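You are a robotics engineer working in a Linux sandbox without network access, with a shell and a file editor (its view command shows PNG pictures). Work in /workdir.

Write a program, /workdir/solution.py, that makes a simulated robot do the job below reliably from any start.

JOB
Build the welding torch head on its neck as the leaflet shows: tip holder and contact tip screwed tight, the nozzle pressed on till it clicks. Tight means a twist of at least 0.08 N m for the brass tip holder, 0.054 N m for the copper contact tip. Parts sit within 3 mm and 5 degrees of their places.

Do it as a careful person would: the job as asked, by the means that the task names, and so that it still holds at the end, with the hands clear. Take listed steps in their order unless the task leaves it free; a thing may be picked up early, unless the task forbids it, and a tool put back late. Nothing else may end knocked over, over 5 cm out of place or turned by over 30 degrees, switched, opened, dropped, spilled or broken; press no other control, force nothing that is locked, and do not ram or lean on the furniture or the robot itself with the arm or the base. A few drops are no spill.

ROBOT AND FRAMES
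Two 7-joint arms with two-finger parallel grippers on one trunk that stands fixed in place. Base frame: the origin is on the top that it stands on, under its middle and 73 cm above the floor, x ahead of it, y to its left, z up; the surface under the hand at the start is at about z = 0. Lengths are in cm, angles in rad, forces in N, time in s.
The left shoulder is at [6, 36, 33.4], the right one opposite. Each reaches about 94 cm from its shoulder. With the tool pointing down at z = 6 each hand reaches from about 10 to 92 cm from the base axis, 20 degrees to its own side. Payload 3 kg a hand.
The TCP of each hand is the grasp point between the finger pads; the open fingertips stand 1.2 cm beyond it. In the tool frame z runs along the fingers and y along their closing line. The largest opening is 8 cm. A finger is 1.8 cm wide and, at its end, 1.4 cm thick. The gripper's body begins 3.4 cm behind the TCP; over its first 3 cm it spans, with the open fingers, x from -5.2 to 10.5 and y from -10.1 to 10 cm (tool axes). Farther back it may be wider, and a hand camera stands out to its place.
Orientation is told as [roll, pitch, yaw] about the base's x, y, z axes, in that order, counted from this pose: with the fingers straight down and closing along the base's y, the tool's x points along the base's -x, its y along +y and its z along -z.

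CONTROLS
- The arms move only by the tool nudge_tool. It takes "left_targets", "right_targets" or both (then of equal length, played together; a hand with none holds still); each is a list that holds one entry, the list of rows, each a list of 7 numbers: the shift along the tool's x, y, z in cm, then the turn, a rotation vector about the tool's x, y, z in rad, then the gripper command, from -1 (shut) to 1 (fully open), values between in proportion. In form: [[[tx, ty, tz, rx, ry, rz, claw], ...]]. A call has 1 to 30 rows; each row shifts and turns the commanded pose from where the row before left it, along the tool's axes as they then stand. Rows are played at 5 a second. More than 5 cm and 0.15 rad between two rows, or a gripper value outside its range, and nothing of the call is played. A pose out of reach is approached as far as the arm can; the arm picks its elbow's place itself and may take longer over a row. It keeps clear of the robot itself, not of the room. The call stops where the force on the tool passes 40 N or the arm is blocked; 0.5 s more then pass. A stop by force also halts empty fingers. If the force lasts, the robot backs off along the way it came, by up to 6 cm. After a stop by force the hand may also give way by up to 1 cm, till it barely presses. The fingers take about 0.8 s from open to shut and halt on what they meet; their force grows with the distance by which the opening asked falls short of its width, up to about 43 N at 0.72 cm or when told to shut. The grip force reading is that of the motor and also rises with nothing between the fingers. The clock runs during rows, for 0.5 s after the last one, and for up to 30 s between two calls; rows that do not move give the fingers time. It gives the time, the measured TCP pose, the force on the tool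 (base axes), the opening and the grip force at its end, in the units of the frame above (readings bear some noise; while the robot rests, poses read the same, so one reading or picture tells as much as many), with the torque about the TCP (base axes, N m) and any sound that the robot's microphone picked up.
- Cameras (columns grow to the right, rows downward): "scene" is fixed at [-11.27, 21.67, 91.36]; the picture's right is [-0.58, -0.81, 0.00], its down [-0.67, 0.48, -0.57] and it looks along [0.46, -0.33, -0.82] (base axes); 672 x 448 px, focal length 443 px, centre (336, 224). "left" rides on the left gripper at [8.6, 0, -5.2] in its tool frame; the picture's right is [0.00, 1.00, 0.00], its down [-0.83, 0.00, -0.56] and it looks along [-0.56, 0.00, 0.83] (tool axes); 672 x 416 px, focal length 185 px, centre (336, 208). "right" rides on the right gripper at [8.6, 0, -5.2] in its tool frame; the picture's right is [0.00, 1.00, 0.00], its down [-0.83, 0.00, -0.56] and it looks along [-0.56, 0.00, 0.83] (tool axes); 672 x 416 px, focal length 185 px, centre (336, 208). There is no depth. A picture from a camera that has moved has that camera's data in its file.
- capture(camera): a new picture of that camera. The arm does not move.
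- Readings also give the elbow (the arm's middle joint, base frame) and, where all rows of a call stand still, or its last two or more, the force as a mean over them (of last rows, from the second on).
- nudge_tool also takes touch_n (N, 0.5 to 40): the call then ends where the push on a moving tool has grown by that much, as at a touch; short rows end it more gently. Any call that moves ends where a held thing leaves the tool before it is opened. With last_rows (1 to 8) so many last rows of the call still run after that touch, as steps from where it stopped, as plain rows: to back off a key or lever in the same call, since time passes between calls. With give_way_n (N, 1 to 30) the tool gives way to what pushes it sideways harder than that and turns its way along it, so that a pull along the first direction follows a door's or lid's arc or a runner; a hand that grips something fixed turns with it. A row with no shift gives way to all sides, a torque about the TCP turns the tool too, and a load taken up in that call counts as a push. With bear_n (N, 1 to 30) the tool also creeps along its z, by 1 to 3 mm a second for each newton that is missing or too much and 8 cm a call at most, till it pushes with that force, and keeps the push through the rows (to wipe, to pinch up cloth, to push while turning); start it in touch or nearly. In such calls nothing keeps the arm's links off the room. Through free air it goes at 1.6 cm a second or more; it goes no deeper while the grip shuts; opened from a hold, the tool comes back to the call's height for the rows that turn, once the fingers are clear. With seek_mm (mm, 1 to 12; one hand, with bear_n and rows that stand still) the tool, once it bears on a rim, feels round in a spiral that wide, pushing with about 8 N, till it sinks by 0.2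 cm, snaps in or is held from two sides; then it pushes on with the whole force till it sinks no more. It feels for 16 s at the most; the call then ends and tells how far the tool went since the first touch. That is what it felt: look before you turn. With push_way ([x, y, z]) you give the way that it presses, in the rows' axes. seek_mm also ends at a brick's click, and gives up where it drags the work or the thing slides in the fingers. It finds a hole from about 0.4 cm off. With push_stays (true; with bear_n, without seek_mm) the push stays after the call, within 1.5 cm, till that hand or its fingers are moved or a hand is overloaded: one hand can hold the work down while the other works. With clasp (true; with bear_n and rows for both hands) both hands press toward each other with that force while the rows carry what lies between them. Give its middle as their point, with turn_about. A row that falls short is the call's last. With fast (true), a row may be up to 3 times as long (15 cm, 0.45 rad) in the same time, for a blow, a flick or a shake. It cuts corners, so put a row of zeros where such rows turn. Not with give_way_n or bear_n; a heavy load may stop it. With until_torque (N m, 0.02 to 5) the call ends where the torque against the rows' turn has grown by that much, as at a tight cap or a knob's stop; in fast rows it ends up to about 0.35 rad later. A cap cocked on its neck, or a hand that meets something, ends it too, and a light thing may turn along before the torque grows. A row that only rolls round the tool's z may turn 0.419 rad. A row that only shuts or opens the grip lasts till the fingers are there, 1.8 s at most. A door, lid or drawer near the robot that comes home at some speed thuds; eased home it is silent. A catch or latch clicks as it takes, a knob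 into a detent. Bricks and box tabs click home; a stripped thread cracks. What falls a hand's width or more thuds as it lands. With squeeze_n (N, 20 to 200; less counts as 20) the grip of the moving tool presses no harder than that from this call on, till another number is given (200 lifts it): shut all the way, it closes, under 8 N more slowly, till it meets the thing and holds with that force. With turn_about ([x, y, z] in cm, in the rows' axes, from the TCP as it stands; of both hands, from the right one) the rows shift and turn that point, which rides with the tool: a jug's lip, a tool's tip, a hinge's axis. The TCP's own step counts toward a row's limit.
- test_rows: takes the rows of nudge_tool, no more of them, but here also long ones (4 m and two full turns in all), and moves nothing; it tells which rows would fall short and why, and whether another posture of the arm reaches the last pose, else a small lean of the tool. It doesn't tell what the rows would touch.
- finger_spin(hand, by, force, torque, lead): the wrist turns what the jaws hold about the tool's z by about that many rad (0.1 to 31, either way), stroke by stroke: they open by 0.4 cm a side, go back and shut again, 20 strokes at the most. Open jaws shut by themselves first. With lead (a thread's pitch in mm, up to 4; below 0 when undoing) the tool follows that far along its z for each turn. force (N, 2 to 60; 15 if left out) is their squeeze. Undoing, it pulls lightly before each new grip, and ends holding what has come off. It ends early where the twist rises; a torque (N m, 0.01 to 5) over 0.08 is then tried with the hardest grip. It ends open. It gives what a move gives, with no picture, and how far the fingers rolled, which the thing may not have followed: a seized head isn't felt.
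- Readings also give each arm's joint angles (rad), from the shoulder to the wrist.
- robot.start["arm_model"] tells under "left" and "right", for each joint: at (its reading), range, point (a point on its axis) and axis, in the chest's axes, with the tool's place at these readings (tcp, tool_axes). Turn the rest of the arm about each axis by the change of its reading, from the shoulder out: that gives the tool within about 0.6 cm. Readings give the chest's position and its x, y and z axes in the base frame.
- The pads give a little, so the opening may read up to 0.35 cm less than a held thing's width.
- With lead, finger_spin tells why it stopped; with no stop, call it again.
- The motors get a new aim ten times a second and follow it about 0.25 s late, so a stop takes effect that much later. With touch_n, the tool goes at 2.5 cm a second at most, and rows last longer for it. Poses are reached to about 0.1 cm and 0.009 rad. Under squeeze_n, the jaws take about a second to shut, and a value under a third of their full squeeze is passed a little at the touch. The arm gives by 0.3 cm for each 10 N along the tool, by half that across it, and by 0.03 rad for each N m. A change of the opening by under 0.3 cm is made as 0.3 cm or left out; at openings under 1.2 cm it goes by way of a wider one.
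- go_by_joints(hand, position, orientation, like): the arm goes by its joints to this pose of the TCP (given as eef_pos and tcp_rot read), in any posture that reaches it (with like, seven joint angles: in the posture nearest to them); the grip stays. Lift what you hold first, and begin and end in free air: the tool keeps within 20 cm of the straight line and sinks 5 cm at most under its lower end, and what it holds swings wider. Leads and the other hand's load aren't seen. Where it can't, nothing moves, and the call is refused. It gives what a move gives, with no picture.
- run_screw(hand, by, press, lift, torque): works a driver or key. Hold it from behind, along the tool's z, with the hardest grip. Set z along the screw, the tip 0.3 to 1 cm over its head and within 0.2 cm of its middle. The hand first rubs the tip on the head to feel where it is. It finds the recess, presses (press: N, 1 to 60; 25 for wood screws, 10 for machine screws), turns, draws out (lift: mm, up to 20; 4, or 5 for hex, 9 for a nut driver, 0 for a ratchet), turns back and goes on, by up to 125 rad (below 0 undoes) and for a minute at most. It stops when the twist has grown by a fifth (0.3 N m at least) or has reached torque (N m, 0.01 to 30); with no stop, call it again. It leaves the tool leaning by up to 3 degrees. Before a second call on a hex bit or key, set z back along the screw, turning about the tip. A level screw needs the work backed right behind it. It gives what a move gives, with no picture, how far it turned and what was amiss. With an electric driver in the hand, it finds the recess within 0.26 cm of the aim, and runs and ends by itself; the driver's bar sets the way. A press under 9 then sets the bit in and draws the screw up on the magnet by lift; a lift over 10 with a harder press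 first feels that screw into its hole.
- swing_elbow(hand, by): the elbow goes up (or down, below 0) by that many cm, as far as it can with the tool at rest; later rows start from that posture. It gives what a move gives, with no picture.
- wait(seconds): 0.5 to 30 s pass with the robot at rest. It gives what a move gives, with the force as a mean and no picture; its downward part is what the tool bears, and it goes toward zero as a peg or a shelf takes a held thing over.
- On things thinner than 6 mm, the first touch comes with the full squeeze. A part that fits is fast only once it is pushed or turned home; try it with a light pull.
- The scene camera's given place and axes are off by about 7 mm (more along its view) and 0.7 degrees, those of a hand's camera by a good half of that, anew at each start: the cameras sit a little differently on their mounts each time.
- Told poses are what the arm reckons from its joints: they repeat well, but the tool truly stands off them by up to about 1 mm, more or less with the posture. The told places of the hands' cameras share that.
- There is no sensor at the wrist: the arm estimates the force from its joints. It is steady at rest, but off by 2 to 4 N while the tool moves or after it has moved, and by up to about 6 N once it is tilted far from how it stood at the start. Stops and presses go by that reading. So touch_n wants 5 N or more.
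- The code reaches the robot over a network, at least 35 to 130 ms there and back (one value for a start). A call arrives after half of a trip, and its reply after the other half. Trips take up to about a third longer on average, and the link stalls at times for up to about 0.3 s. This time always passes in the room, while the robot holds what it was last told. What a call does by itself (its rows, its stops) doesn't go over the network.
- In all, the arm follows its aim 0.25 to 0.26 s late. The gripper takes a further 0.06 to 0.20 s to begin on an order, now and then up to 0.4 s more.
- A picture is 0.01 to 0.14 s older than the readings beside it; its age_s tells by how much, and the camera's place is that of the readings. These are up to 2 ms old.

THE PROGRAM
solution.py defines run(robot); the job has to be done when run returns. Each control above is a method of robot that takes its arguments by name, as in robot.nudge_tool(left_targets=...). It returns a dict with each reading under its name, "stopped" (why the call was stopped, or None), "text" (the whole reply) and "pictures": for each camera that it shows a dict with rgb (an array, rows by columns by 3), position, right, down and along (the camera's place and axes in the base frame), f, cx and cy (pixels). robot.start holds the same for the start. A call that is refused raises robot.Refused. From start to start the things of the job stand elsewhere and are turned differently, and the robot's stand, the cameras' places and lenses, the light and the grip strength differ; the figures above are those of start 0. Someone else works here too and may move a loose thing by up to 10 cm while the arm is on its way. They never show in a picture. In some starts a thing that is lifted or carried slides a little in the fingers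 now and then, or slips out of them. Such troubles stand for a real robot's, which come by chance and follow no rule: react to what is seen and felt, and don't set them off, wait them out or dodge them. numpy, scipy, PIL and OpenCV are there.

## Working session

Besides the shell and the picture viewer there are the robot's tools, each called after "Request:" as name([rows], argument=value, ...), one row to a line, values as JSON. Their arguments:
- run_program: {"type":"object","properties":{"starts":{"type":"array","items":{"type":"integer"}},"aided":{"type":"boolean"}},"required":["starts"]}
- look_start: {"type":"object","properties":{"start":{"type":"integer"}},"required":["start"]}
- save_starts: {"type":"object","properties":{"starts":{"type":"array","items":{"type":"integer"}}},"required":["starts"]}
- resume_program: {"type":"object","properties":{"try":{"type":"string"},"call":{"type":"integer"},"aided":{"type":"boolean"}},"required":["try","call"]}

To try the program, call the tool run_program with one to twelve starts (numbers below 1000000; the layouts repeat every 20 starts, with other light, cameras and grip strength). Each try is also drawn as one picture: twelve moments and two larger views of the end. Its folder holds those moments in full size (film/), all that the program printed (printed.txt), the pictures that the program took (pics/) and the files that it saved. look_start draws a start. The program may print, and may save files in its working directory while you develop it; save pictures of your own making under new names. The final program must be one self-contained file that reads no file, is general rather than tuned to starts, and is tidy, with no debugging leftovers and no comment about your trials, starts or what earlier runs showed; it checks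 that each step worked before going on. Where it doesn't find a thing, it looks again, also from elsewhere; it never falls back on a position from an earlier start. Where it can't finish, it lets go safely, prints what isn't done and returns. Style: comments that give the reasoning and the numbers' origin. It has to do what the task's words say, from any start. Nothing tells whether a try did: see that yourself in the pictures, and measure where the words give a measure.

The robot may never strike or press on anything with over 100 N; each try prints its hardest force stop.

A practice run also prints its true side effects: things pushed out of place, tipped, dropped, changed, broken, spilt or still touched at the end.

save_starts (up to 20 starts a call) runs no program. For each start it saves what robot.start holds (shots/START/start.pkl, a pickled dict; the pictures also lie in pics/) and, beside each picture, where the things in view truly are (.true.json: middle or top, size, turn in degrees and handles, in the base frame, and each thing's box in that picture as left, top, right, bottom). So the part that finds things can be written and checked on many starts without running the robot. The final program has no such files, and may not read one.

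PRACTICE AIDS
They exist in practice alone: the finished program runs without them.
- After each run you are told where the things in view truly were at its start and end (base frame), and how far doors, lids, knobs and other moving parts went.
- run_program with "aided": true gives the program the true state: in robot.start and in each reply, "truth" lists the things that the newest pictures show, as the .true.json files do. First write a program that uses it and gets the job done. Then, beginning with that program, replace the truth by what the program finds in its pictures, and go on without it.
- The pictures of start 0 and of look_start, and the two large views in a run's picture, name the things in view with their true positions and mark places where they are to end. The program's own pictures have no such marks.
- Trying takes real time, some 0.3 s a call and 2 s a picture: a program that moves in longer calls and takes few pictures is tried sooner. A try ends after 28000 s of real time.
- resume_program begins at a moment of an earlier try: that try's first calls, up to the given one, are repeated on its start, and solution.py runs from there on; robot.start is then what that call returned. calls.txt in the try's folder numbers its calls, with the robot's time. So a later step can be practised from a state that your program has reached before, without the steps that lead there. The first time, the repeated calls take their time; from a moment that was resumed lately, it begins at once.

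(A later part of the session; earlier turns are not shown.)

```bash
cd /workdir && cat src/45_room.py
```

```text
# ---------------------------------------------------------------- the bench and what stands on it

CELL = 0.2  # cm to a cell of the maps
BENCH = np.stack(np.meshgrid(np.arange(-4, 66, CELL), np.arange(-50, 50, CELL), [0.0], indexing="ij"), -1)[:, :, 0]
# The neck's stand as boxes round the neck's foot, y toward the gas pipe: plate, post, clamp, pipe.
STAND = np.array([((-3.5, -3.9, 0), (3.5, 8.4, 0.7)), ((-2, -3.1, 0), (2, -1.2, 3.2)),
                  ((-1.65, -3.05, 0), (1.65, 1.9, 5.05)), ((-0.8, 1.9, 0), (0.8, 8.2, 3.4))])
PLATE = STAND[0, 1, 2]
SCREWS = np.array([(x, y, 0.55) for x in (-2.7, 2.7) for y in (-3.1, 7.6)])  # the plate's, 0.8 cm across
RACK = np.array([(-2, -2.5, 0), (2, 2.5, 1.2)])
SLEEVE = Shape("neck's sleeve", None, [(0, 1.24), (0.45, 1.24), (0.45, 0.98), (1.95, 0.98)], (0, 0), 5.05)
# The leaflet stands like an easel, 42 cm wide and 26.5 cm high; its face leans back by this much.
LEAN = 0.58
WALL = 66.0  # the hands stay short of this; the wall behind the bench is some 70 cm ahead
# The robot's own fixed parts as balls (x, y, z, radius): the arms' feet, and the mast between
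# them with its foot and bracket.
ROBOT = np.array([(5, y, z, 10) for y in (-36, 36) for z in range(0, 45, 4)] + [(1, 0, z, 3) for z in range(10, 60, 2)]
                 + [(0, 0, 0, 5.5), (0, 0, 3, 5.5), (0, 0, 6, 5.5), (5, 0, 9, 3.8)], float)


def top_view(view, z):
    """A picture redrawn on the level plane at height z, and where that plane is in sight."""
    points = BENCH + z * UP
    return sample(view.rgb, view.project(points)), view.sees(points)


def agreed(maps):
    """The mean of (values, in sight) maps over the views; nil where fewer than two see a place."""
    count = sum(seen.astype(int) for _, seen in maps)
    return (sum(values * seen for values, seen in maps) / np.maximum(count, 1) * (count >= 2)).astype(np.float32)


def peaks(values, blur, count):
    """The bench places of a map's highest peaks, after a blur of so many cm."""
    values = cv2.GaussianBlur(values, (0, 0), blur / CELL)
    tops = (values == ndimage.maximum_filter(values, int(4 * blur / CELL))) & (values > 0.15 * values.max())
    return BENCH[tops][np.argsort(-values[tops])[:count]]


def grid(*spans):
    """All combinations of the values along each axis."""
    return np.stack(np.meshgrid(*spans, indexing="ij"), -1).reshape(-1, len(spans))


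def box_surface(low, high, spacing):
    """Points on the faces of a box."""
    points = grid(*[np.linspace(a, b, int((b - a) / spacing) + 2) for a, b in zip(low, high)])
    return points[np.any(np.isclose(points, low) | np.isclose(points, high), 1)]


def balls(points, radius):
    return np.column_stack([points, np.broadcast_to(radius, len(points))])


def extent(p, R, boxes):
    """The lowest and the highest coordinates of a hand's boxes in the base frame."""
    middles, halves = p + boxes.mean(1) @ R.T, (boxes[:, 1] - boxes[:, 0]) / 2 @ np.abs(R.T)
    return (middles - halves).min(0), (middles + halves).max(0)


def clearance(p, R, boxes, obstacles):
    """How far a hand's boxes are from the balls, the wall and, fingers apart, the bench."""
    local = R.T @ (obstacles[:, :3] - p).T
    gaps = np.maximum(np.maximum(boxes[:, 0, :, None] - local, local - boxes[:, 1, :, None]), 0)
    nearest = np.min(np.sqrt(np.sum(gaps ** 2, 1).min(0)) - obstacles[:, 3], initial=99)
    low, high = extent(p, R, boxes[2:])
    return min(nearest, low[2] - 0.3, WALL - high[0])


def balls_of(solid, margin=0.1):
    """A solid as rings of small balls."""
    shape = solid.shape
    s, angle = grid(np.linspace(0.01, shape.length - 0.01, int(shape.length / 0.4) + 2), np.arange(12) * np.pi / 6).T
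    u, v = across(solid.axis)
    out = np.outer(np.cos(angle), u) + np.outer(np.sin(angle), v)
    return balls(solid.point(s) + np.interp(s - shape.length / 2, shape.s, shape.r)[:, None] * out, margin)


def find_rectangle(views, box, coloured):
    """The best match, from 0 to 1, of a box's top to a colour, with its middle and its yaw."""
    values = agreed([(coloured(rgb), seen) for rgb, seen in (top_view(view, box[1, 2]) for view in views)])
    cells, matches = grid(*[np.arange(-45, 46) * CELL] * 2, [0.0]), []
    for yaw in np.radians(np.arange(0, 180, 2)):
        outside = np.max((np.abs(cells @ turn(yaw * UP)) - (box[1] - box[0]) / 2)[:, :2], 1).reshape(91, 91)
        # The colour just inside the edge and not just outside; the middle may be covered.
        weights = np.float32(-outside * np.exp(-(outside / 0.8) ** 2))
        match = cv2.filter2D(values, -1, weights / weights[weights > 0].sum())
        matches.append((match.max(), BENCH.reshape(-1, 3)[match.argmax()], yaw))
    return max(matches, key=lambda match: match[0])


def find_rack(views):
    """The middle and axes of the empty rack for contact tips, or None."""
    match, middle, yaw = find_rectangle(
        views, RACK, lambda rgb: np.clip(np.minimum(warmth(rgb), 0.1 - warmth(rgb)) / 0.025, 0, 1))
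    return (middle, turn(yaw * UP)) if match > 0.45 else None


def find_stand(views):
    """The neck and the axes of its stand, or None. The neck is near one end of the blue plate."""
    low, high = STAND[0]
    _, middle, yaw = find_rectangle(views, STAND[0], lambda rgb: np.clip(-warmth(rgb) / 0.12, 0, 1))
    found = []
    for axes in (turn(yaw * UP), turn((yaw + np.pi) * UP)):
        guess = Solid(NECK, middle - axes @ [0, (low[1] + high[1]) / 2, 0] + 8.0 * UP, UP)
        found.append((*search([guess], views, grid(*[np.arange(-0.8, 0.81, 0.1)] * 2, [0.0]))[0], axes))
    score, neck, axes = max(found, key=lambda entry: entry[0])
    return (refine(neck, views, np.eye(3), [0.2, 0.2] + [1e-3] * 4)[0], axes) if score > 0.4 else None


def find_leaflet(views, neck):
    """A point on the foot of the leaflet's face, and axes with x level into it, or None.

    Only on the true face does its print look alike from all places."""
    details = []
    for view in views:
        grey = view.rgb.mean(2)
        detail = cv2.GaussianBlur(grey, (0, 0), 1.5) - cv2.GaussianBlur(grey, (0, 0), 5)
        details.append(np.pad((np.tanh(detail / 10) * view.unscreened())[1:-1, 1:-1], 1))
    face = grid(np.arange(1, 20, 0.5), np.arange(-8, 13, 0.5)) @ [[LEAN, 0, 1], [0, 1, 0]]
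    feet = np.r_[neck.at[:2], 0] + np.outer(np.arange(4, 30, 0.25), heading(0))
    matches = []
    for yaw in np.radians(np.arange(-21, 21.1, 1.5)):
        points = feet[:, None] + face @ turn(yaw * UP).T
        seen = np.array([sample(detail, view.project(points)) for view, detail in zip(views, details)])
        energy = np.sum(seen ** 2, (0, 2))
        likeness = (np.sum(seen.sum(0) ** 2, 1) - energy) / (energy + 0.1 * len(face))
        matches.append((likeness.max(), feet[likeness.argmax()], turn(yaw * UP)))
    likeness, foot, axes = max(matches, key=lambda match: match[0])
    return (foot, axes) if likeness > 0.9 else None


def find_clutter(views, known):
    """The map's cells under other work: broad dark or coloured patches that are not `known`."""
    odd = agreed([((np.ptp(rgb, axis=2) > 0.26 * rgb.max(2)) | (rgb.mean(2) < 64), seen)
                  for rgb, seen in (top_view(view, 0.5) for view in views)])
    disc = cv2.getStructuringElement(cv2.MORPH_ELLIPSE, (21, 21))  # wider than any part or tape
    broad = cv2.morphologyEx(np.uint8((odd > 0.45) & ~known), cv2.MORPH_OPEN, disc)
    return ndimage.binary_fill_holes(cv2.morphologyEx(broad, cv2.MORPH_CLOSE, disc, iterations=2))


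def resting_poses(shape, place):
    """The ways a part can rest on the bench at a place: on either end, or on its side."""
    steps = 36 if shape.length > 5 else 24
    axes = [UP, -UP] + [heading(2 * np.pi * i / steps) for i in range(steps)]
    if shape.reversible:
        axes = axes[:1] + axes[2:2 + steps // 2]
    return [Solid(shape, place + UP * (shape.length / 2 if axis[2] else shape.radius), axis) for axis in axes]


def cells_at(values, points):
    return ndimage.map_coordinates(np.float32(values), (points - BENCH[0, 0]).reshape(-1, 3).T[:2] / CELL, order=1)


def standing_out(solid, values):
    """How much higher a map is on a part than a little way outside it."""
    inside = solid.at + 0.8 * (balls_of(solid)[:, :3] - solid.at)
    rim = np.array([heading(angle) for angle in np.arange(12) * np.pi / 6]) * (solid.shape.radius + 1.1)
    outside = solid.point([0.2, solid.shape.length - 0.2])[:, None] + rim
    return np.clip(cells_at(values, inside).mean() - max(np.percentile(cells_at(values, outside), 70), 0), 0, 1)


def best_resting_pose(shape, place, views, span, blur):
    """The (score, solid) that fits best within `span` of a place, on the bench or the stand's plate."""
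    steps = np.linspace(-span, span, 13)
    ranked = search(resting_poses(shape, place), views[:3], grid(steps, steps, [0.0, PLATE]), blur)
    fitted = [refine(solid, views, np.eye(3), [0.3, 0.3, 0.2, 0.1, 0.1, 0.15], (2 * blur, 2, 1.5))[0]
              for _, solid in ranked[:4]]
    return search(fitted, views)[0]


def find_part(shape, views, allowed):
    """Where a part may lie, as (score, solid): at the patches of its finish, the pose whose
    outline fits best. The true part scores 0.6 to 0.9."""
    values = agreed([(shape.finish.shows(rgb), seen)
                     for rgb, seen in (top_view(view, shape.radius + 0.3) for view in views)])
    values = ndimage.grey_closing(values, 5)  # over a bore's dark mouth
    blur, found = (shape.radius + shape.length / 2) / 3, []
    # Less the surroundings' share, so that large things of the same finish don't count.
    for place in peaks((values - cv2.GaussianBlur(values, (0, 0), 3 * blur / CELL)) * allowed, blur, 9):
        seeing = sorted((view for view in views if view.sees(place + UP)),
                        key=lambda view: np.linalg.norm(view.at - place))
        score, solid = best_resting_pose(shape, place, seeing, 0.15 * shape.length + 0.4, 1.5)
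        found.append((score * (0.4 + 0.6 * standing_out(solid, values)), solid))
    return found


class Room:
    """What the hands must keep clear of, as small balls, and what blocks the cameras' sight."""

    def __init__(self):
        self.neck = None
        self.loose = {}  # where each part that is still to be fitted was last seen
        self.built = []  # the parts on the neck
        self.doubted = {shape: [] for shape in PARTS}  # places where a closer look didn't show it

    def survey(self, views):
        """Find the things that stay; false if the neck or the leaflet doesn't show."""
        stand = find_stand(views)
        leaflet = stand and find_leaflet(views, stand[0])
        if not leaflet:
            return False
        self.place_stand(*stand)
        (base, axes), (foot, facing) = self.stand, leaflet
        # The neighbours' leaflets stand in a row with this one, so the board is taken as endless.
        board = frame(facing @ [LEAN, 0, 1], facing[:, 0])
        self.board = foot, board, np.array([[(0, -70, -1), (1, 70, 31)]])
        ahead = (BENCH - foot) @ facing[:, 0] < -0.2
        on_stand = np.all(np.abs(((BENCH - base) @ axes - STAND[0].mean(0))[..., :2]) < [5, 8], -1)
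        clutter = find_clutter(views, on_stand | ~ahead)
        self.open_bench = ahead & ~ndimage.binary_dilation(clutter, np.ones((3, 3)), 12)
        for x, y, _, radius in ROBOT[ROBOT[:, 2] == 0]:
            self.open_bench &= np.hypot(BENCH[..., 0] - x, BENCH[..., 1] - y) > radius + 1.5
        # The radii are margins for how well each was found; there is none at the leaflet's foot,
        # where a part may lie. Other work stands up to 7 cm high.
        face = grid([0.7], np.arange(-45, 45.0), np.arange(0, 32.0))
        things = [ROBOT, balls(foot + face @ board.T, np.interp(face[:, 2], [1, 5], [0.6, 1.4]))]
        things += [balls(BENCH[::5, ::5][clutter[::5, ::5]] + z * UP, 0.7) for z in (1, 3, 5, 7)]
        rack = find_rack(views)
        if rack:
            self.open_bench &= np.any(np.abs((BENCH - rack[0]) @ rack[1]) > RACK[1] + 0.3, -1)
            things.append(balls(rack[0] + box_surface(*RACK, 0.6) @ rack[1].T, 0.4))
        self.fixed = np.vstack(things)
        return True

    def place_stand(self, neck, axes):
        """With a margin of 0.15 cm, but hardly any on top, where a part may lie."""
        base, margin = np.r_[neck.at[:2], 0], [0.1, 0.1, 0]
        self.neck, self.stand = neck, (base, axes)
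        things = [balls(base + box_surface(low - margin, high + margin, 0.4) @ axes.T, 0.05) for low, high in STAND]
        things += [balls(base + SCREWS @ axes.T, 0.45), balls_of(self.on_neck(SLEEVE)), balls_of(self.on_neck(NECK))]
        self.stand_balls = np.vstack(things)

    def locate(self, views):
        """Look for loose parts; the ones most easily told go first, and then claim their places."""
        allowed = self.open_bench.copy()
        for shape in (DIFFUSER, HOLDER, TIP, NOZZLE, RING):
            if shape not in self.built:
                found = [(score - 0.15 * sum(np.linalg.norm(solid.at - at) < 1.5 for at in self.doubted[shape]), solid)
                         for score, solid in find_part(shape, views, allowed) if score > 0.45]
                if found:
                    self.loose[shape] = max(found, key=lambda pair: pair[0])[1]
            if shape in self.loose:
                spine = self.loose[shape].point(np.linspace(0, shape.length, 9))
                allowed &= np.linalg.norm((BENCH[:, :, None] - spine)[..., :2], axis=-1).min(2) > shape.radius + 0.3

    def on_neck(self, shape, neck=None):
        """A shape at its seat."""
        return Solid(shape, np.r_[(neck or self.neck).at[:2], shape.seat + shape.length / 2], UP)

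    @property
    def top(self):
        return max(shape.seat + shape.length for shape in [NECK] + self.built)

    def screens(self):
        if not self.neck:
            return []
        column = [(-0.7, -0.7, 0), (0.7, 0.7, max(shape.seat + shape.length for shape in [SLEEVE] + self.built))]
        return [(*self.stand, np.r_[STAND[1:], [column]]), self.board]

    def obstacles(self, near, but=None):
        """The balls within a hand's size of a place, less those of one part."""
        solids = [self.on_neck(shape) for shape in self.built] + list(self.loose.values())
        found = np.vstack([self.fixed, self.stand_balls]
                          + [balls_of(solid, 0.2) for solid in solids if solid.shape is not but])
        return found[np.linalg.norm(found[:, :3] - near, axis=1) < 32]

    def clearance(self, p, R, opening, held=None):
        """How far a hand at this pose, with what it holds, is from touching anything."""
        boxes = gripper_boxes(opening)
        if held:
            half = np.abs(held.axis) * held.shape.length / 2 + np.sqrt(np.abs(1 - held.axis ** 2)) * held.shape.radius
            boxes = np.r_[boxes, [(held.at - half, held.at + half)]]
        if not self.neck:  # till the survey, all that is known is that the leaflets stand far out
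            return min(WALL - extent(p, R, boxes)[1][0], p[2] - (27 if p[0] > 40 else 15))
        return clearance(p, R, boxes, self.obstacles(p, held and held.shape))
```

```bash
cd /workdir && cat src/70_job.py
```

```text
# ---------------------------------------------------------------- the job

NADIR = frame([-0.56, 0, -0.83], np.array([-1.0, 0, 0]))  # the hand's camera looks straight down
# How far above its seat a part comes to rest when it is merely set on: a screw on its first
# thread, the nozzle on its spring.
STANDS_PROUD = {RING: 0.0, HOLDER: 0.5, DIFFUSER: 0.0, TIP: 0.45, NOZZLE: 1.05}
SEATED = 0.3  # the job's tolerance
THREADS = {HOLDER: (1.25, 0.08), TIP: (1.0, 0.054)}  # the pitch in mm, and the twist that counts as tight


class Cell:
    """The robot at its bench."""

    def __init__(self, robot):
        self.robot, self.reply = robot, robot.start
        self.room = Room()
        self.arms = [Arm(self, hand) for hand in ("left", "right")]
        self.surveys = 0
        self.fitter = None  # the arm that has brought the present part to the neck

    def other(self, arm):
        return self.arms[arm is self.arms[0]]

    def go(self, arm, p, R, then=None):
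        """One arm works at a time; the other makes way."""
        self.other(arm).rest()
        arm.travel(p, R, then)

    def arm_for(self, p, R):
        """The arm that reaches a pose: by choice one that is half stretched there, and at work already."""
        arms = sorted(self.arms, key=lambda arm: abs(np.linalg.norm((p - arm.joints.shoulder)[:2]) - 54) + 6 * arm.resting)
        return next((arm for arm in arms if arm.reaches(p, R)), None)

    # -------- getting to know the bench

    def withdraw(self):
        """The hands start out over the leaflets, too near the wall to swing round."""
        for arm in self.arms:
            arm.play(arm.rows(np.r_[min(arm.p[0], 42), arm.p[1], HIGH_Z]) + 2 * STILL)
        self.park()

    def lookouts(self, arm):
        """Three poses high over the bench; each survey has other ones."""
        shift = np.array([(0, 0, 0), (-4, 9, 0), (-1, -9, 2)][self.surveys % 3])
        return [((place + shift) * [1, arm.side, 1], R)
                for place, R in (([24.0, -10, 30], NADIR), ([41.0, 4, 30], NADIR), ([38.0, 16, 30], down(0)))]

    def calibrate_camera(self, arm):
        """The fingers at three openings, and against two backgrounds, are the camera's target."""
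        first, second, _ = self.lookouts(arm)
        self.go(arm, *first)
        pictures = []
        for opening in (1.2, 4.0, 8.0):
            arm.set_opening(opening)
            pictures.append((arm.picture(), arm.opening))
        arm.move(*second)
        mount, share = calibrate(pictures + [(arm.picture(), arm.opening)])
        if share < 0.75:
            raise Trouble(f"the {arm.hand} camera does not show its fingers clearly")
        bench = pictures[-1][0]["rgb"][100:260, 150:520].reshape(-1, 3)
        arm.mount, arm.gain = mount, 128 / np.median(bench, 0)

    def survey(self):
        """Look over the whole bench with both cameras, and find the parts on it."""
        views, room = [], self.room
        try:
            for arm in sorted(self.arms, key=lambda arm: arm.resting):
                if arm.mount is None:
                    self.calibrate_camera(arm)
                for k, (p, R) in enumerate(self.lookouts(arm)):
                    if k == 0:
                        self.go(arm, p, R)
                        arm.set_opening(8.0)
                    else:
                        arm.move(p, R)
                    views.append(arm.look())
        finally:
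            self.surveys += 1
        if not room.neck:
            if not room.survey(views):
                raise Trouble("the neck or the leaflet does not show")
            for view in views:
                view.screens += room.screens()
        room.locate(views)

    def at_neck(self, arm, height, swing=0.0):
        """The hand straight over the neck, turned so that its wrist is at ease."""
        return (arm.neck or self.room.neck).point(height - NECK.seat), down(swing - 0.5 * arm.side)

    def measure_neck(self, arm):
        """An arm's readings are off by up to 1 mm, so each measures the neck for itself, in the
        posture in which it will work there. Views from three sides also give the height."""
        views = []
        self.go(arm, *self.at_neck(arm, 13.0))
        arm.set_opening(8.0)
        for swing in (-1.2, 1.2, 0.0):
            arm.move(*self.at_neck(arm, 13.0, swing))
            views.append(arm.look())
        steps = np.linspace(-0.4, 0.4, 9)
        score, neck = search([self.room.neck], views, grid(steps, steps, steps / 2))[0]
        if score < 0.4:
            raise Trouble("the neck does not show from close by")
        arm.neck = refine(neck, views, np.eye(3), [0.2, 0.2, 0.1, 1e-3, 1e-3, 1e-3])[0]
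        self.room.place_stand(arm.neck, self.room.stand[1])  # from high up it was good to 0.2 cm only

    def prepare(self):
        if not self.room.neck:
            self.withdraw()
        while self.surveys < 3 and len(self.room.loose) < len(PARTS) or not self.room.neck:
            self.survey()
        for arm in sorted(self.arms, key=lambda arm: arm.resting):
            if not arm.neck:
                self.measure_neck(arm)

    # -------- picking a part up

    def lose(self, shape):
        """Someone has moved the part, or something else was taken for it."""
        self.room.doubted[shape].append(self.room.loose.pop(shape).at)
        raise Trouble(f"the {shape.name} is not where it was seen")

    def inspect(self, shape):
        """Find a part and look at it closely, one that lies from its ends and its side; returns the views."""
        room, views = self.room, []
        if shape not in room.loose:
            self.survey()
        if shape not in room.loose:
            raise Trouble(f"the {shape.name} does not show")
        for p, R in viewpoints(room.loose[shape], room):
            arm = all(view.axes[:, 0] @ R[:, 1] < 0.1 for view in views) and self.arm_for(p, R)
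            if arm:
                self.go(arm, p, R)
                arm.set_opening(8.0)
                views.append(arm.look())
                if len(views) == (2 if standing(room.loose[shape]) else 3):
                    break
        if not views:
            self.lose(shape)
        score, solid = best_resting_pose(shape, room.loose[shape].at * [1, 1, 0], views, 0.9, 2.5)
        if score < 0.45 or not shows(views[-1], solid):
            self.lose(shape)
        room.loose[shape] = settle(solid, views)
        return views

    def look_again(self, arm, shape, views):
        """One more look at a loose part, which someone may have moved meanwhile."""
        views.append(arm.look())
        if not shows(views[-1], self.room.loose[shape]):
            self.lose(shape)
        self.room.loose[shape] = settle(self.room.loose[shape], views)
        return self.room.loose[shape]

    def choose_grasp(self, solid):
        for grasp in clear_grasps(solid, self.room):
            arm = self.arm_for(grasp.p, grasp.R)
            if arm:
                return arm, grasp
        del self.room.loose[solid.shape]
        raise Trouble(f"no hand can get at the {solid.shape.name}")

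    def straddle(self, shape, views):
        """Bring open fingers down round a part, looking on the way; returns the arm and its grasp."""
        for _ in range(4):
            solid = self.room.loose[shape]
            arm, grasp = self.choose_grasp(solid)
            self.go(arm, grasp.p + 3.5 * UP, grasp.R, then=(grasp.p, grasp.R))
            arm.set_opening(grasp.opening)
            seen = self.look_again(arm, shape, views)
            if seen.axis @ solid.axis < 0.9 or np.linalg.norm(seen.at - solid.at) > 0.25:
                continue
            solid, grasp = seen, follow(grasp, solid, seen)
            arm.move(grasp.p + 3.0 * UP, grasp.R)
            if grasp.purpose == "drag":
                return arm, grasp
            if arm.feel(grasp.p, grasp.R) and arm.p[2] > grasp.p[2] + 0.25:
                arm.unreached.append((grasp.p, grasp.R))
                raise Trouble(f"something is in the fingers' way at the {shape.name}")
            seen = self.look_again(arm, shape, views)
            if seen.axis @ solid.axis > 0.9:
                grasp = follow(grasp, solid, seen)
                arm.move(grasp.p, grasp.R)
                return arm, grasp
        self.lose(shape)

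    def pick(self, shape):
        """Take a part off the bench; returns the arm, and what its grasp is good for."""
        arm, grasp = self.straddle(shape, self.inspect(shape))
        solid = self.room.loose.pop(shape)
        if grasp.purpose != "drag":
            arm.grip(solid)
        elif arm.feel(grasp.p - 0.5 * UP):
            # After a touch the hand barely presses; 0.2 cm deeper it presses with some 5 N.
            deeper = arm.aim[0] - 0.2 * UP, arm.aim[1]
            arm.play(rows_through([arm.aim] + line(deeper, (deeper[0] + grasp.way, deeper[1]), 0.3)), touch_n=15)
        arm.rise(grasp.p[2] + 3.5)
        return arm, grasp.purpose

    def set_down(self, arm):
        """Put what a hand holds on a free part of the bench."""
        pose = next((pose for pose in free_places(arm.held, self.room) if arm.reaches(*pose)), None)
        if not pose:
            raise Trouble("there is no free place on the bench")
        self.go(arm, pose[0] + 2.5 * UP, pose[1], then=pose)
        arm.feel(*pose)
        arm.check_hold()
        solid = arm.held.out_of(arm.p, arm.R)
        arm.let_go()
        self.room.loose[solid.shape] = solid
        arm.move(arm.p + (4 + solid.at[2]) * UP)

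    def clear_neck(self):
        """The growing head would be in the way of a hand that reaches for a part close to the neck."""
        for shape, solid in list(self.room.loose.items()):
            if shape is not RING and np.linalg.norm((solid.at - self.room.neck.at)[:2]) < 5:
                arm, _ = self.pick(shape)
                if arm.held:
                    self.set_down(arm)

    def check_grip(self, arm):
        """See how the part sits in the fingers now; returns it in the base frame."""
        solid = refit_held(arm.held.out_of(arm.p, arm.R), arm.look(), arm.p, arm.R)
        arm.held = solid.into(arm.p, arm.R)
        return solid

    def hand_over(self, giver):
        """A part that lay is held across the fingers. The other hand takes it by its top end,
        at right angles to the first, and so has it along its own axis; returns that hand."""
        taker, shape = self.other(giver), giver.held.shape
        # Here both hands can lean by 45 degrees, and keep clear of what is built.
        meeting = np.array([36.0, 0, max(15, self.room.top + 6.5)])
        giver.travel(meeting, frame([0, -giver.side, -1], np.array([0, giver.side, -1.0])))
        solid, views = self.check_grip(giver), []

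        def pose(offset, roll=0.0):
            # The taker's fingertips, 1.2 cm beyond its TCP, stay 0.2 cm short of the giver's fingers.
            corners = giver.p + np.array([(-0.9, 0, 1.2), (-0.9, 0, -0.2)]) @ giver.R.T
            height = max(shape.top_grip, np.max((corners - solid.point(0)) @ solid.axis) + 1.4)
            # A part that has swung toward the giver's palm would bring the two hands together.
            if not -0.2 < solid.axis @ giver.R[:, 2] < 0.6 or height > shape.length + 0.7:
                raise Trouble(f"the {shape.name} sits badly in the fingers")
            R = frame(-solid.axis, giver.R[:, 2])
            return solid.point(height) + R @ offset, R @ turn([0, 0, roll])

        taker.set_opening(2 * shape.radius + 2.0)
        self.room.loose[shape] = solid  # to be kept clear of
        try:
            taker.travel(*pose([-3, 0, -6]), then=pose([0, 0, 0]))
        finally:
            del self.room.loose[shape]
        # The first view shows the top end; the second, with the wrist rolled, how deep the part
        # sits in the giver's fingers, which is where it will sit across the taker's.
        roll, steps = 1.3 * np.sign(taker.roll_room()), np.linspace(-0.4, 0.4, 9)
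        for offset, roll in (([-3, 0, -6], 0), ([0, 0, -4], roll), ([0, 0, -4], 0), ([0, 0, 0], 0)):
            taker.move(*pose(offset, roll))
            views.append(taker.look())
            giver.check_hold()
            shifts = grid(steps, steps, steps if len(views) == 2 else [0.0]) @ taker.R.T
            score, solid = search([solid], views, shifts)[0]
            solid = refine(solid, views, giver.R, [0.15, 0.15, 0.15, 1e-3, 0.03, 0.01])[0]
            if score < 0.35 or (shape is HOLDER and wide_bore_votes(solid, views) < -0.05):
                raise Trouble(f"the {shape.name} does not show its top end to the other hand")
        taker.move(*pose([0, 0, 0]))
        taker.grip(solid)
        giver.let_go()
        giver.move(giver.p - 7 * giver.R[:, 2])
        giver.rest()
        return taker

    def fetch(self, shape):
        """Get a part into a hand by its top end; returns that arm."""
        for _ in range(6):
            arm, purpose = self.pick(shape)
            if purpose in ("fit", "pass"):
                return self.hand_over(arm) if purpose == "pass" else arm
            if arm.held:
                self.set_down(arm)
        raise Trouble(f"the {shape.name} won't lie so that it can be taken")

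    # -------- fitting it

    def put_on(self, arm):
        """Lower the held part onto the neck as far as it goes by itself, and let go."""
        shape, self.fitter = arm.held.shape, arm
        above, rest = self.room.top + 0.8, shape.seat + STANDS_PROUD[shape]

        def pose(bottom):
            p, R = self.at_neck(arm, bottom)
            R = R @ bend(arm.held.axis, -UP)
            return p - R @ arm.held.point(0), R

        def bottom():
            arm.check_hold()
            return arm.held.out_of(arm.p, arm.R).point(0)[2]

        for _ in range(3):
            self.go(arm, *pose(above + 1.2), then=pose(rest))
            self.check_grip(arm)
            arm.move(*pose(above))
            arm.feel(*pose(rest - 0.2))
            if shape in THREADS:  # it goes on by a mere 0.3 cm, so only the feel tells hole from rim
                on = arm.seek() and bottom() < rest + 0.4
            else:  # a part that is well on, but binds, drops home once it is let go
                if bottom() > rest + 0.15:
                    arm.seek()
                on = bottom() < max(rest + 0.15, self.room.top - 1.0)
            if on:
                arm.let_go()
                return
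            arm.rise(pose(above + 1.2)[0][2])
        raise Trouble(f"the {shape.name} catches on a rim")

    def take_hold(self, arm, shape, height):
        """Open fingers round the part on the neck, centred on it."""
        self.go(arm, *self.at_neck(arm, height + 2.5))
        arm.set_opening(2 * shape.radius + 1.0)
        arm.feel(*self.at_neck(arm, height))

    def take_off(self, arm, solid):
        """Lift a part that has stuck on its way down, to put it on anew."""
        self.take_hold(arm, solid.shape, solid.point(solid.shape.top_grip)[2])
        arm.grip(solid)
        arm.rise(self.room.top + 2.0 + solid.shape.top_grip)

    def screw(self, arm, solid):
        """Run a part down its thread and tighten it; true if the wrist felt it tight."""
        shape, (pitch, tight) = solid.shape, THREADS[solid.shape]
        self.take_hold(arm, shape, solid.point(shape.length - (0.2 if shape is HOLDER else 0.8))[2])
        for _ in range(3):  # the thread takes up to five turns, and a call makes two or three
            stopped = arm.call("finger_spin", hand=arm.hand, by=31, force=22, torque=1.5 * tight, lead=pitch)
            if stopped:
                break
        felt = "rose to the torque" in (stopped or "")
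        if felt:  # a little more for a margin; the fingers begin to slip at about 2.5 times the twist
            arm.call("finger_spin", hand=arm.hand, by=1.0, force=30, torque=1.8 * tight, lead=pitch)
        arm.let_go()
        return felt

    def press(self, arm, solid):
        """Press the nozzle home; true if it clicked, or was down already and took the push."""
        self.take_hold(arm, NOZZLE, solid.point(NOZZLE.top_grip)[2])
        arm.grip(solid)
        # It snaps in at about 12 N; the arm gives 0.75 cm under the 25 N that are allowed.
        pushed = arm.feel(*self.at_neck(arm, NOZZLE.seat + NOZZLE.top_grip - 1.0), force=25)
        clicked = bool(self.reply.get("heard"))
        arm.let_go()
        return clicked or (pushed and solid.point(0)[2] < NOZZLE.seat + SEATED)

    def look_at_neck(self, arm, shape):
        """The part as it stands on the neck, or None. One view can't tell higher from farther off."""
        height = shape.seat + STANDS_PROUD[shape] + shape.length + 2.0
        arm.rise(height)
        arm.set_opening(6.0)
        self.go(arm, *self.at_neck(arm, height))
        views = []
        for swing in (1.3 * arm.side, 0.0):
            arm.move(*self.at_neck(arm, height, swing))
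            views.append(arm.look())
        return find_on_neck(self.room.on_neck(shape, arm.neck), views)

    def fit(self, shape):
        """Each step is chosen by what the neck shows after the one before."""
        fast = not STANDS_PROUD[shape]
        for _ in range(6):
            seen = self.fitter and shape not in self.room.loose and self.look_at_neck(self.fitter, shape)
            if not seen:
                self.put_on(self.fetch(shape))
                continue
            gap = seen.point(0)[2] - shape.seat
            if fast and gap < SEATED:
                self.room.built.append(shape)
                self.fitter = None
                return
            if not STANDS_PROUD[shape] or gap > STANDS_PROUD[shape] + 0.5:
                self.take_off(self.fitter, seen)
                self.put_on(self.fitter)
            else:
                fast = self.press(self.fitter, seen) if shape is NOZZLE else self.screw(self.fitter, seen)
        raise Trouble(f"the {shape.name} won't go home")

    # -------- the whole

    def recover(self):
        """Back empty hands out the way they came, and put down what a hand holds."""
        for arm in sorted(self.arms, key=lambda arm: arm.held is not None):
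            if arm.held and arm.opening > 0.5:
                self.set_down(arm)
            elif not arm.resting:
                if arm.claw == -1:
                    arm.let_go(1.0)
                if arm.p[2] < 30:
                    arm.play(arm.rows(arm.p - 5 * arm.R[:, 2], step=1.0))

    def park(self):
        for arm in sorted(self.arms, key=lambda arm: -arm.side * arm.p[1]):
            arm.rest()

    def persist(self, step, *arguments):
        """Try a step until it works, with the hands freed after each failure; true if it did."""
        for attempt in range(15):
            try:
                if attempt:
                    self.recover()
                step(*arguments)
                return True
            except (Trouble, self.robot.Refused) as trouble:
                print(f"Attempt {attempt + 1}: {trouble}.")
        return False


def run(robot):
    cell = Cell(robot)
    if cell.persist(cell.prepare):
        cell.persist(cell.clear_neck)
        for shape in PARTS:
            if not cell.persist(cell.fit, shape):
                cell.persist(cell.recover)
                break
    cell.persist(cell.park)
    missing = [shape.name for shape in PARTS if shape not in cell.room.built]
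    print("Not fitted: " + ", ".join(missing) + "." if missing else "The torch head is built.")
```

```bash
cd /workdir && cat src/40_joints.py src/50_arm.py
```

```text
# ---------------------------------------------------------------- the arm's joints

class Joints:
    """One arm's kinematics, from the model that the robot gives. Postures come in batches."""

    def __init__(self, start, hand):
        model = start["arm_model"][hand]
        chest, origin = np.array(start["chest axes"]).T, np.array(start["chest position"])
        self.rest, self.range = np.array(model["at"]), np.array(model["range"])
        self.points = np.array(model["point"]) @ chest.T + origin
        self.axes = unit(np.array(model["axis"]) @ chest.T)
        self.tcp = chest @ model["tcp"] + origin
        self.tool = turn(rotvec_of(chest @ np.array(model["tool_axes"]).T))
        self.shoulder = self.points[0]

    def forward(self, q):
        """The TCP, the tool's axes, and a point and the axis of each joint."""
        turns = turn(((q - self.rest)[..., None] * self.axes).reshape(-1, 3)).reshape(-1, 7, 3, 3)
        R, shift = np.tile(np.eye(3), (len(q), 1, 1)), np.zeros((len(q), 3))
        points, axes = np.empty((2, len(q), 7, 3))
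        for i in range(7):
            points[:, i], axes[:, i] = R @ self.points[i] + shift, R @ self.axes[i]
            R = R @ turns[:, i]
            shift = points[:, i] - R @ self.points[i]
        return R @ self.tcp + shift, R @ self.tool, points, axes

    def solve(self, p, R, q, lean):
        """Newton's method from postures q, with the elbow `lean` cm to the left of the upright
        plane through shoulder and wrist (None: as it is). Returns the postures and which of
        them reach the pose."""
        left = unit(np.cross(UP, p - 20 * R[:, 2] - self.shoulder))
        if lean is None:
            lean = (self.forward(q)[2][:, 3] - self.shoulder) @ left
        for _ in range(30):
            at, tool, points, axes = self.forward(q)
            miss = np.column_stack([(p - at) / 30, rotvec_of(R @ tool.transpose(0, 2, 1)),
                                    (lean - (points[:, 3] - self.shoulder) @ left) / 30])
            elbow = np.cross(axes, points[:, 3:4] - points) @ left * (np.arange(7) < 3)
            J = np.concatenate([np.cross(axes, at[:, None] - points) / 30, axes, elbow[..., None] / 30], 2)
            step = np.linalg.solve(J @ J.transpose(0, 2, 1) + 1e-3 * np.eye(7), J @ miss[..., None])[..., 0]
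            q = q + step / np.maximum(1, 2 * np.abs(step).max(1, keepdims=True))
            q = np.clip(q, self.range[:, 0] + 0.08, self.range[:, 1] - 0.08)
            if np.abs(step).max() < 1e-3:
                break
        return q, np.linalg.norm(miss[:, :6], axis=1) < 3e-3

    def postures(self, p, R, near):
        """Postures that reach a pose, the easiest first: joints mid-range, elbow upright, and
        not far from `near`."""
        out = p - 20 * R[:, 2] - self.shoulder  # the wrist lies 20 cm behind the TCP
        bearing = self.axes[0, 2] * np.arctan2(out[1], out[0])
        lean, roll = np.meshgrid([0.0, -7, 7, -14, 14], [-2.7, -0.8, 1.1])
        seeds = np.array([[bearing, 0.3, 0, 2.3, 0, 0.7, r] for r in roll.ravel()])
        q, reached = self.solve(p, R, seeds, lean.ravel())
        strain = (q - self.range.mean(1)) / np.ptp(self.range, axis=1) * 2
        cost = (np.sum(strain ** 8 + 0.02 * (q - near) ** 2, 1) + 0.1 * q[:, 2] ** 2
                + 0.3 * (lean.ravel() / 14) ** 2)
        found = []
        for i in np.argsort(cost):
            # With the upper arm twisted further, the arm can hardly get from one place to the next.
            if reached[i] and abs(q[i, 2]) < 1.3 and all(np.abs(q[i] - other).max() > 0.15 for other in found):
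                found.append(q[i])
        return found


# ---------------------------------------------------------------- moving an arm

class Trouble(Exception):
    """A step went wrong, in a way that a fresh attempt may mend."""


TRAVEL_Z = 21.0  # over the finished head (13.3) with 5 cm of nozzle out of the fingers
HIGH_Z = 35.0    # over the leaflets (26.5), also where a move by joints sinks its 5 cm
# At rest the hand is high out to its own side, and the shoulder's housing, which stands out
# along the second joint's axis, is turned away from the work. The way there leads through a
# tucked posture, so that the hand doesn't swing out toward the wall.
REST = np.array([-1.75, 0.1, 1.3, 1.9, -0.1, 1.28, -0.5])
TUCKED = np.array([-0.5, -0.5, 0.0, 2.35, 0.0, 1.28, -0.5])
STILL = [np.zeros(6)]  # a row without a move


def line(start, end, step, roll=0.0):
    """Poses along the straight line from one to another, `step` cm and 0.12 rad apart at most.
    The tool tilts and rolls the shortest way, and then rolls by `roll` more."""
    (p, R), (q, S) = start, end
    tilt = bend(R[:, 2], S[:, 2])
    tilt, roll = rotvec_of(tilt), rotvec_of((tilt @ R).T @ S) + [0, 0, roll]
    n = int(np.ceil(max(np.linalg.norm(q - p) / step, np.linalg.norm(tilt + R @ roll) / 0.12, 1)))
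    return [(p + t * (q - p), turn(t * tilt) @ R @ turn(t * roll)) for t in np.linspace(0, 1, n + 1)]


def rows_through(poses):
    return [np.r_[(q - p) @ R, rotvec_of(R.T @ S)] for (p, R), (q, S) in zip(poses, poses[1:])]


class Arm:
    """One arm with its gripper and camera."""

    def __init__(self, cell, hand):
        self.cell, self.hand = cell, hand
        self.joints = Joints(cell.robot.start, hand)
        self.side = np.sign(self.joints.shoulder[1])
        self.claw, self.aim = 1.0, (self.p, self.R)  # as last commanded
        self.mount, self.gain = None, None  # the camera's calibration
        self.neck = None  # where this arm's own readings put the neck
        self.held = None  # the Solid between the fingers, in the tool frame
        self.unreached = []  # poses that it has failed to get to

    def read(self, name):
        return np.array(self.cell.reply[f"{self.hand}_{name}"], float)

    @property
    def p(self):
        return self.read("eef_pos")

    @property
    def R(self):
        return Rotation.from_euler("xyz", self.read("tcp_rot")).as_matrix() @ TOOL_DOWN

    @property
    def opening(self):
        return float(self.read("opening"))

    @property
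    def resting(self):
        return np.abs(self.read("joint angles") - REST).max() < 0.4

    def roll_room(self):
        """How much farther the wrist can roll one way about the tool's z than the other."""
        q = self.read("joint angles")
        return (self.joints.range[6].mean() - q[6]) * (self.joints.forward(q[None])[3][0, 6] @ self.R[:, 2])

    def call(self, control, aim=None, **arguments):
        """Run a control, keep its readings, and return why it stopped, if it did.

        Rows count from the commanded pose, round which the tool scatters by about 0.05 cm. That
        pose is the call's `aim` if the tool got there, and otherwise where the tool is."""
        self.cell.reply = getattr(self.cell.robot, control)(**arguments)
        stopped = self.cell.reply["stopped"]
        there = aim and not stopped and np.linalg.norm(self.p - aim[0]) < 0.15 and angle_between(self.R, aim[1]) < 0.015
        self.aim = aim if there else (self.p, self.R)
        return stopped

    def targets(self, rows):
        return {f"{self.hand}_targets": [[[*map(float, row), self.claw] for row in rows]]}

    def play(self, rows, **options):
        for i in range(0, len(rows), 30):
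            p, R = self.aim
            for row in rows[i:i + 30]:
                p, R = p + R @ row[:3], R @ turn(row[3:])
            stopped = self.call("nudge_tool", (p, R), **self.targets(rows[i:i + 30]), **options)
            if stopped:
                return stopped
        return None

    def rows(self, p, R=None, step=3.0):
        """Rows along the straight line to a pose."""
        return rows_through(line(self.aim, (p, self.aim[1] if R is None else R), step))

    def follow(self, way):
        """Go through poses in free air; three still rows let the arm settle."""
        stopped = self.play(rows_through(way) + 3 * STILL)
        self.check_hold()
        if stopped or np.linalg.norm(self.p - way[-1][0]) > 0.4 or angle_between(self.R, way[-1][1]) > 0.04:
            raise Trouble(f"the {self.hand} hand did not get where it was sent")

    def move(self, p, R=None):
        self.follow(line(self.aim, (p, self.aim[1] if R is None else R), 3.0))

    def feel(self, p, R=None, force=7.0):
        """Go slowly toward a pose until something pushes back; true if it did.

        The force estimate wanders by up to 4 N on the move, so 7 N is a sure touch."""
        return bool(self.play(self.rows(p, R, 0.3) + 2 * STILL, touch_n=force))

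    def seek(self):
        """Feel round with the held part for a hole or a peg; true if it is then held sideways."""
        stopped = self.play(5 * STILL, bear_n=8, seek_mm=4, push_way=(-self.held.axis).tolist())
        return "held from two sides" in (stopped or "")

    def rise(self, z):
        """Straight up, as far as the arm can."""
        if self.p[2] < z - 1:
            self.play(self.rows(np.r_[self.aim[0][:2], z]) + STILL)
            self.check_hold()

    def jump(self, p, R, postures, checked=True):
        """Go by joints in the first of these postures whose way is clear; true if there was one."""
        now = self.read("joint angles")
        for q in postures:
            way = self.joints.forward(now + np.linspace(0, 1, 17)[:, None] * (q - now))[:2]
            # Where the joints' even way sinks more than 5 cm, the robot takes one of its own.
            if checked and (way[0][:, 2].min() < min(self.p[2], p[2]) - 5 or not self.is_clear(zip(*way))):
                continue
            try:
                stopped = self.call("go_by_joints", (p, R), hand=self.hand, position=p.tolist(), like=q.tolist(),
                                    orientation=Rotation.from_matrix(R @ TOOL_DOWN).as_euler("xyz").tolist())
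            except self.cell.robot.Refused:
                continue
            self.check_hold()
            if stopped:
                raise Trouble(f"the {self.hand} arm was stopped on its way")
            return True
        return False

    def take_posture(self, q):
        (p,), (R,), _, _ = self.joints.forward(q[None])
        for z in (TRAVEL_Z, HIGH_Z):
            self.rise(z)
            if self.jump(p, R, [q]):
                return
        # From high up and close in, any way that the robot may choose keeps off the bench and the wall.
        self.play(self.rows(np.r_[min(self.p[0], 30), self.p[1], HIGH_Z]))
        if not self.jump(p, R, [q], checked=False):
            self.move(p, R)

    def rest(self):
        """Out of the other arm's way and out of its pictures."""
        if not self.resting:
            self.take_posture(TUCKED)
            self.take_posture(REST)

    def postures(self, p, R, then):
        """The postures for a pose from which the arm can go on to the pose `then`."""
        postures = np.array(self.joints.postures(p, R, self.read("joint angles")))
        return list(postures[self.joints.solve(*then, postures, None)[1]]) if len(postures) else []

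    def test(self, poses):
        """What the robot says about a way through these poses; nothing moves."""
        return self.cell.robot.test_rows(**self.targets(rows_through([self.aim, *poses])))["text"]

    def reaches(self, p, R):
        """Whether the joints allow a pose and the way down to it, clear of the robot's own body."""
        if (any(np.linalg.norm(p - q) < 8 and angle_between(R, S) < 0.4 for q, S in self.unreached)
                or not self.postures(np.r_[p[:2], max(p[2], TRAVEL_Z)], R, (p, R))):
            return False
        self.cell.other(self).rest()
        return not any("no clear posture" in self.test([(p + z * UP, R)]) for z in (3.5, 0))

    def glide(self, p, R, then):
        """Go up, across and down in straight lines, no higher than need be, so that a part that
        slips out doesn't fall far; false if no such way is clear. The wrist may have to roll the
        long way round."""
        for z, roll in grid([5, 8, 11, 14, 17, TRAVEL_Z, HIGH_Z], [0, -2 * np.pi, 2 * np.pi]):
            start = np.r_[self.aim[0][:2], max(z, min(self.aim[0][2], p[2]))], self.aim[1]
            end = np.r_[p[:2], max(z, p[2])], R
            level = line(start, end, 3.0, roll)
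            if len(level) < 52 and all(self.cell.room.clearance(*pose, self.opening, self.held) > 1.2 for pose in level):
                if "every row is in reach" in self.test(line(self.aim, start, 7.0) + level[1::3] + line(end, then, 7.0)):
                    # A pose that comes twice is a row at rest, which keeps a corner from being cut.
                    self.follow(line(self.aim, start, 3.0) + level + line(end, (p, R), 3.0))
                    return True
        return False

    def swing(self, p, R, then):
        """Go by joints to above a pose, and glide down from there; false if no way is clear.

        Failing all else, the swing ends in the open, where it doesn't near the wall, and from
        where the hand can pass under the other arm's shoulder."""
        for over in (np.r_[p[:2], max(p[2], TRAVEL_Z)], np.r_[p[:2], HIGH_Z], np.array([26, p[1] / 2, HIGH_Z])):
            self.rise(over[2])
            if self.jump(over, R, self.postures(over, R, then)) and self.glide(p, R, then):
                return True
        return False

    def travel(self, p, R, then=None):
        """Go to a pose, in a posture that also suits the pose `then`."""
        held, ways = self.held, [self.glide, self.swing] if self.held else [self.swing, self.glide]
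        if self.resting:
            self.take_posture(TUCKED)
        try:
            if self.is_near(p, R):
                self.move(p, R)
            elif not any(way(p, R, then or (p, R)) for way in ways):
                self.take_posture(TUCKED)
                if not any(way(p, R, then or (p, R)) for way in ways):
                    raise Trouble(f"the {self.hand} arm finds no clear way")
        except Trouble:
            if self.held is held:  # a slip says nothing about the pose
                self.unreached.append((p, R))
            raise

    def is_near(self, p, R):
        """Whether a short straight move through free air leads to a pose."""
        return (np.linalg.norm(p - self.p) < 12 and angle_between(self.R, R) < 0.6
                and self.is_clear(line(self.aim, (p, R), 1.0)))

    def is_clear(self, way):
        """Whether a way keeps 2 cm from everything, or about as much as its ends do."""
        room = [self.cell.room.clearance(*pose, self.opening, self.held) for pose in way]
        return min(room) >= min(2.0, room[0] - 0.3, room[-1] - 0.3)

    def set_opening(self, width):
        self.claw = float(np.clip(width / 4 - 1, -1, 1))
        self.play(STILL)

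    def grip(self, solid):
        """Shut on a part, which the pads then centre and turn parallel to themselves."""
        shape, local = solid.shape, solid.into(self.p, self.R)
        endwise = abs(local.axis[1]) > 0.85
        self.claw = -1.0
        self.play(STILL, squeeze_n=25 if shape in (RING, DIFFUSER) else 40)  # the others are metal
        # The pads give, so the opening reads up to 0.35 cm short.
        if not -0.45 < self.opening - (shape.length if endwise else 2 * shape.radius) < 0.2:
            raise Trouble(f"the fingers did not close on the {shape.name}")
        self.held = Solid(shape, local.at * [1, 0, 1], unit(local.axis * ([0, 1, 0] if endwise else [1, 0, 1])))

    def let_go(self, spare=1.6):
        self.held = None
        self.set_opening(self.opening + spare)

    def check_hold(self):
        """Shut fingers close further once the part has left them."""
        if self.held and self.opening < 0.5:
            name, self.held = self.held.shape.name, None
            raise Trouble(f"the {name} slipped out of the fingers")

    def picture(self):
        return self.cell.robot.capture(camera=self.hand)["pictures"][self.hand]

    def look(self):
        """A picture from the settled arm, with the camera placed by its own calibration."""
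        at, axes = mounted(self.mount)
        hands = [(arm.p, arm.R, gripper_boxes(arm.opening)[:5 if arm is self else None]) for arm in self.cell.arms]
        return View(self.picture(), self.p + self.R @ at, self.R @ axes, hands + self.cell.room.screens(), self.gain)
```

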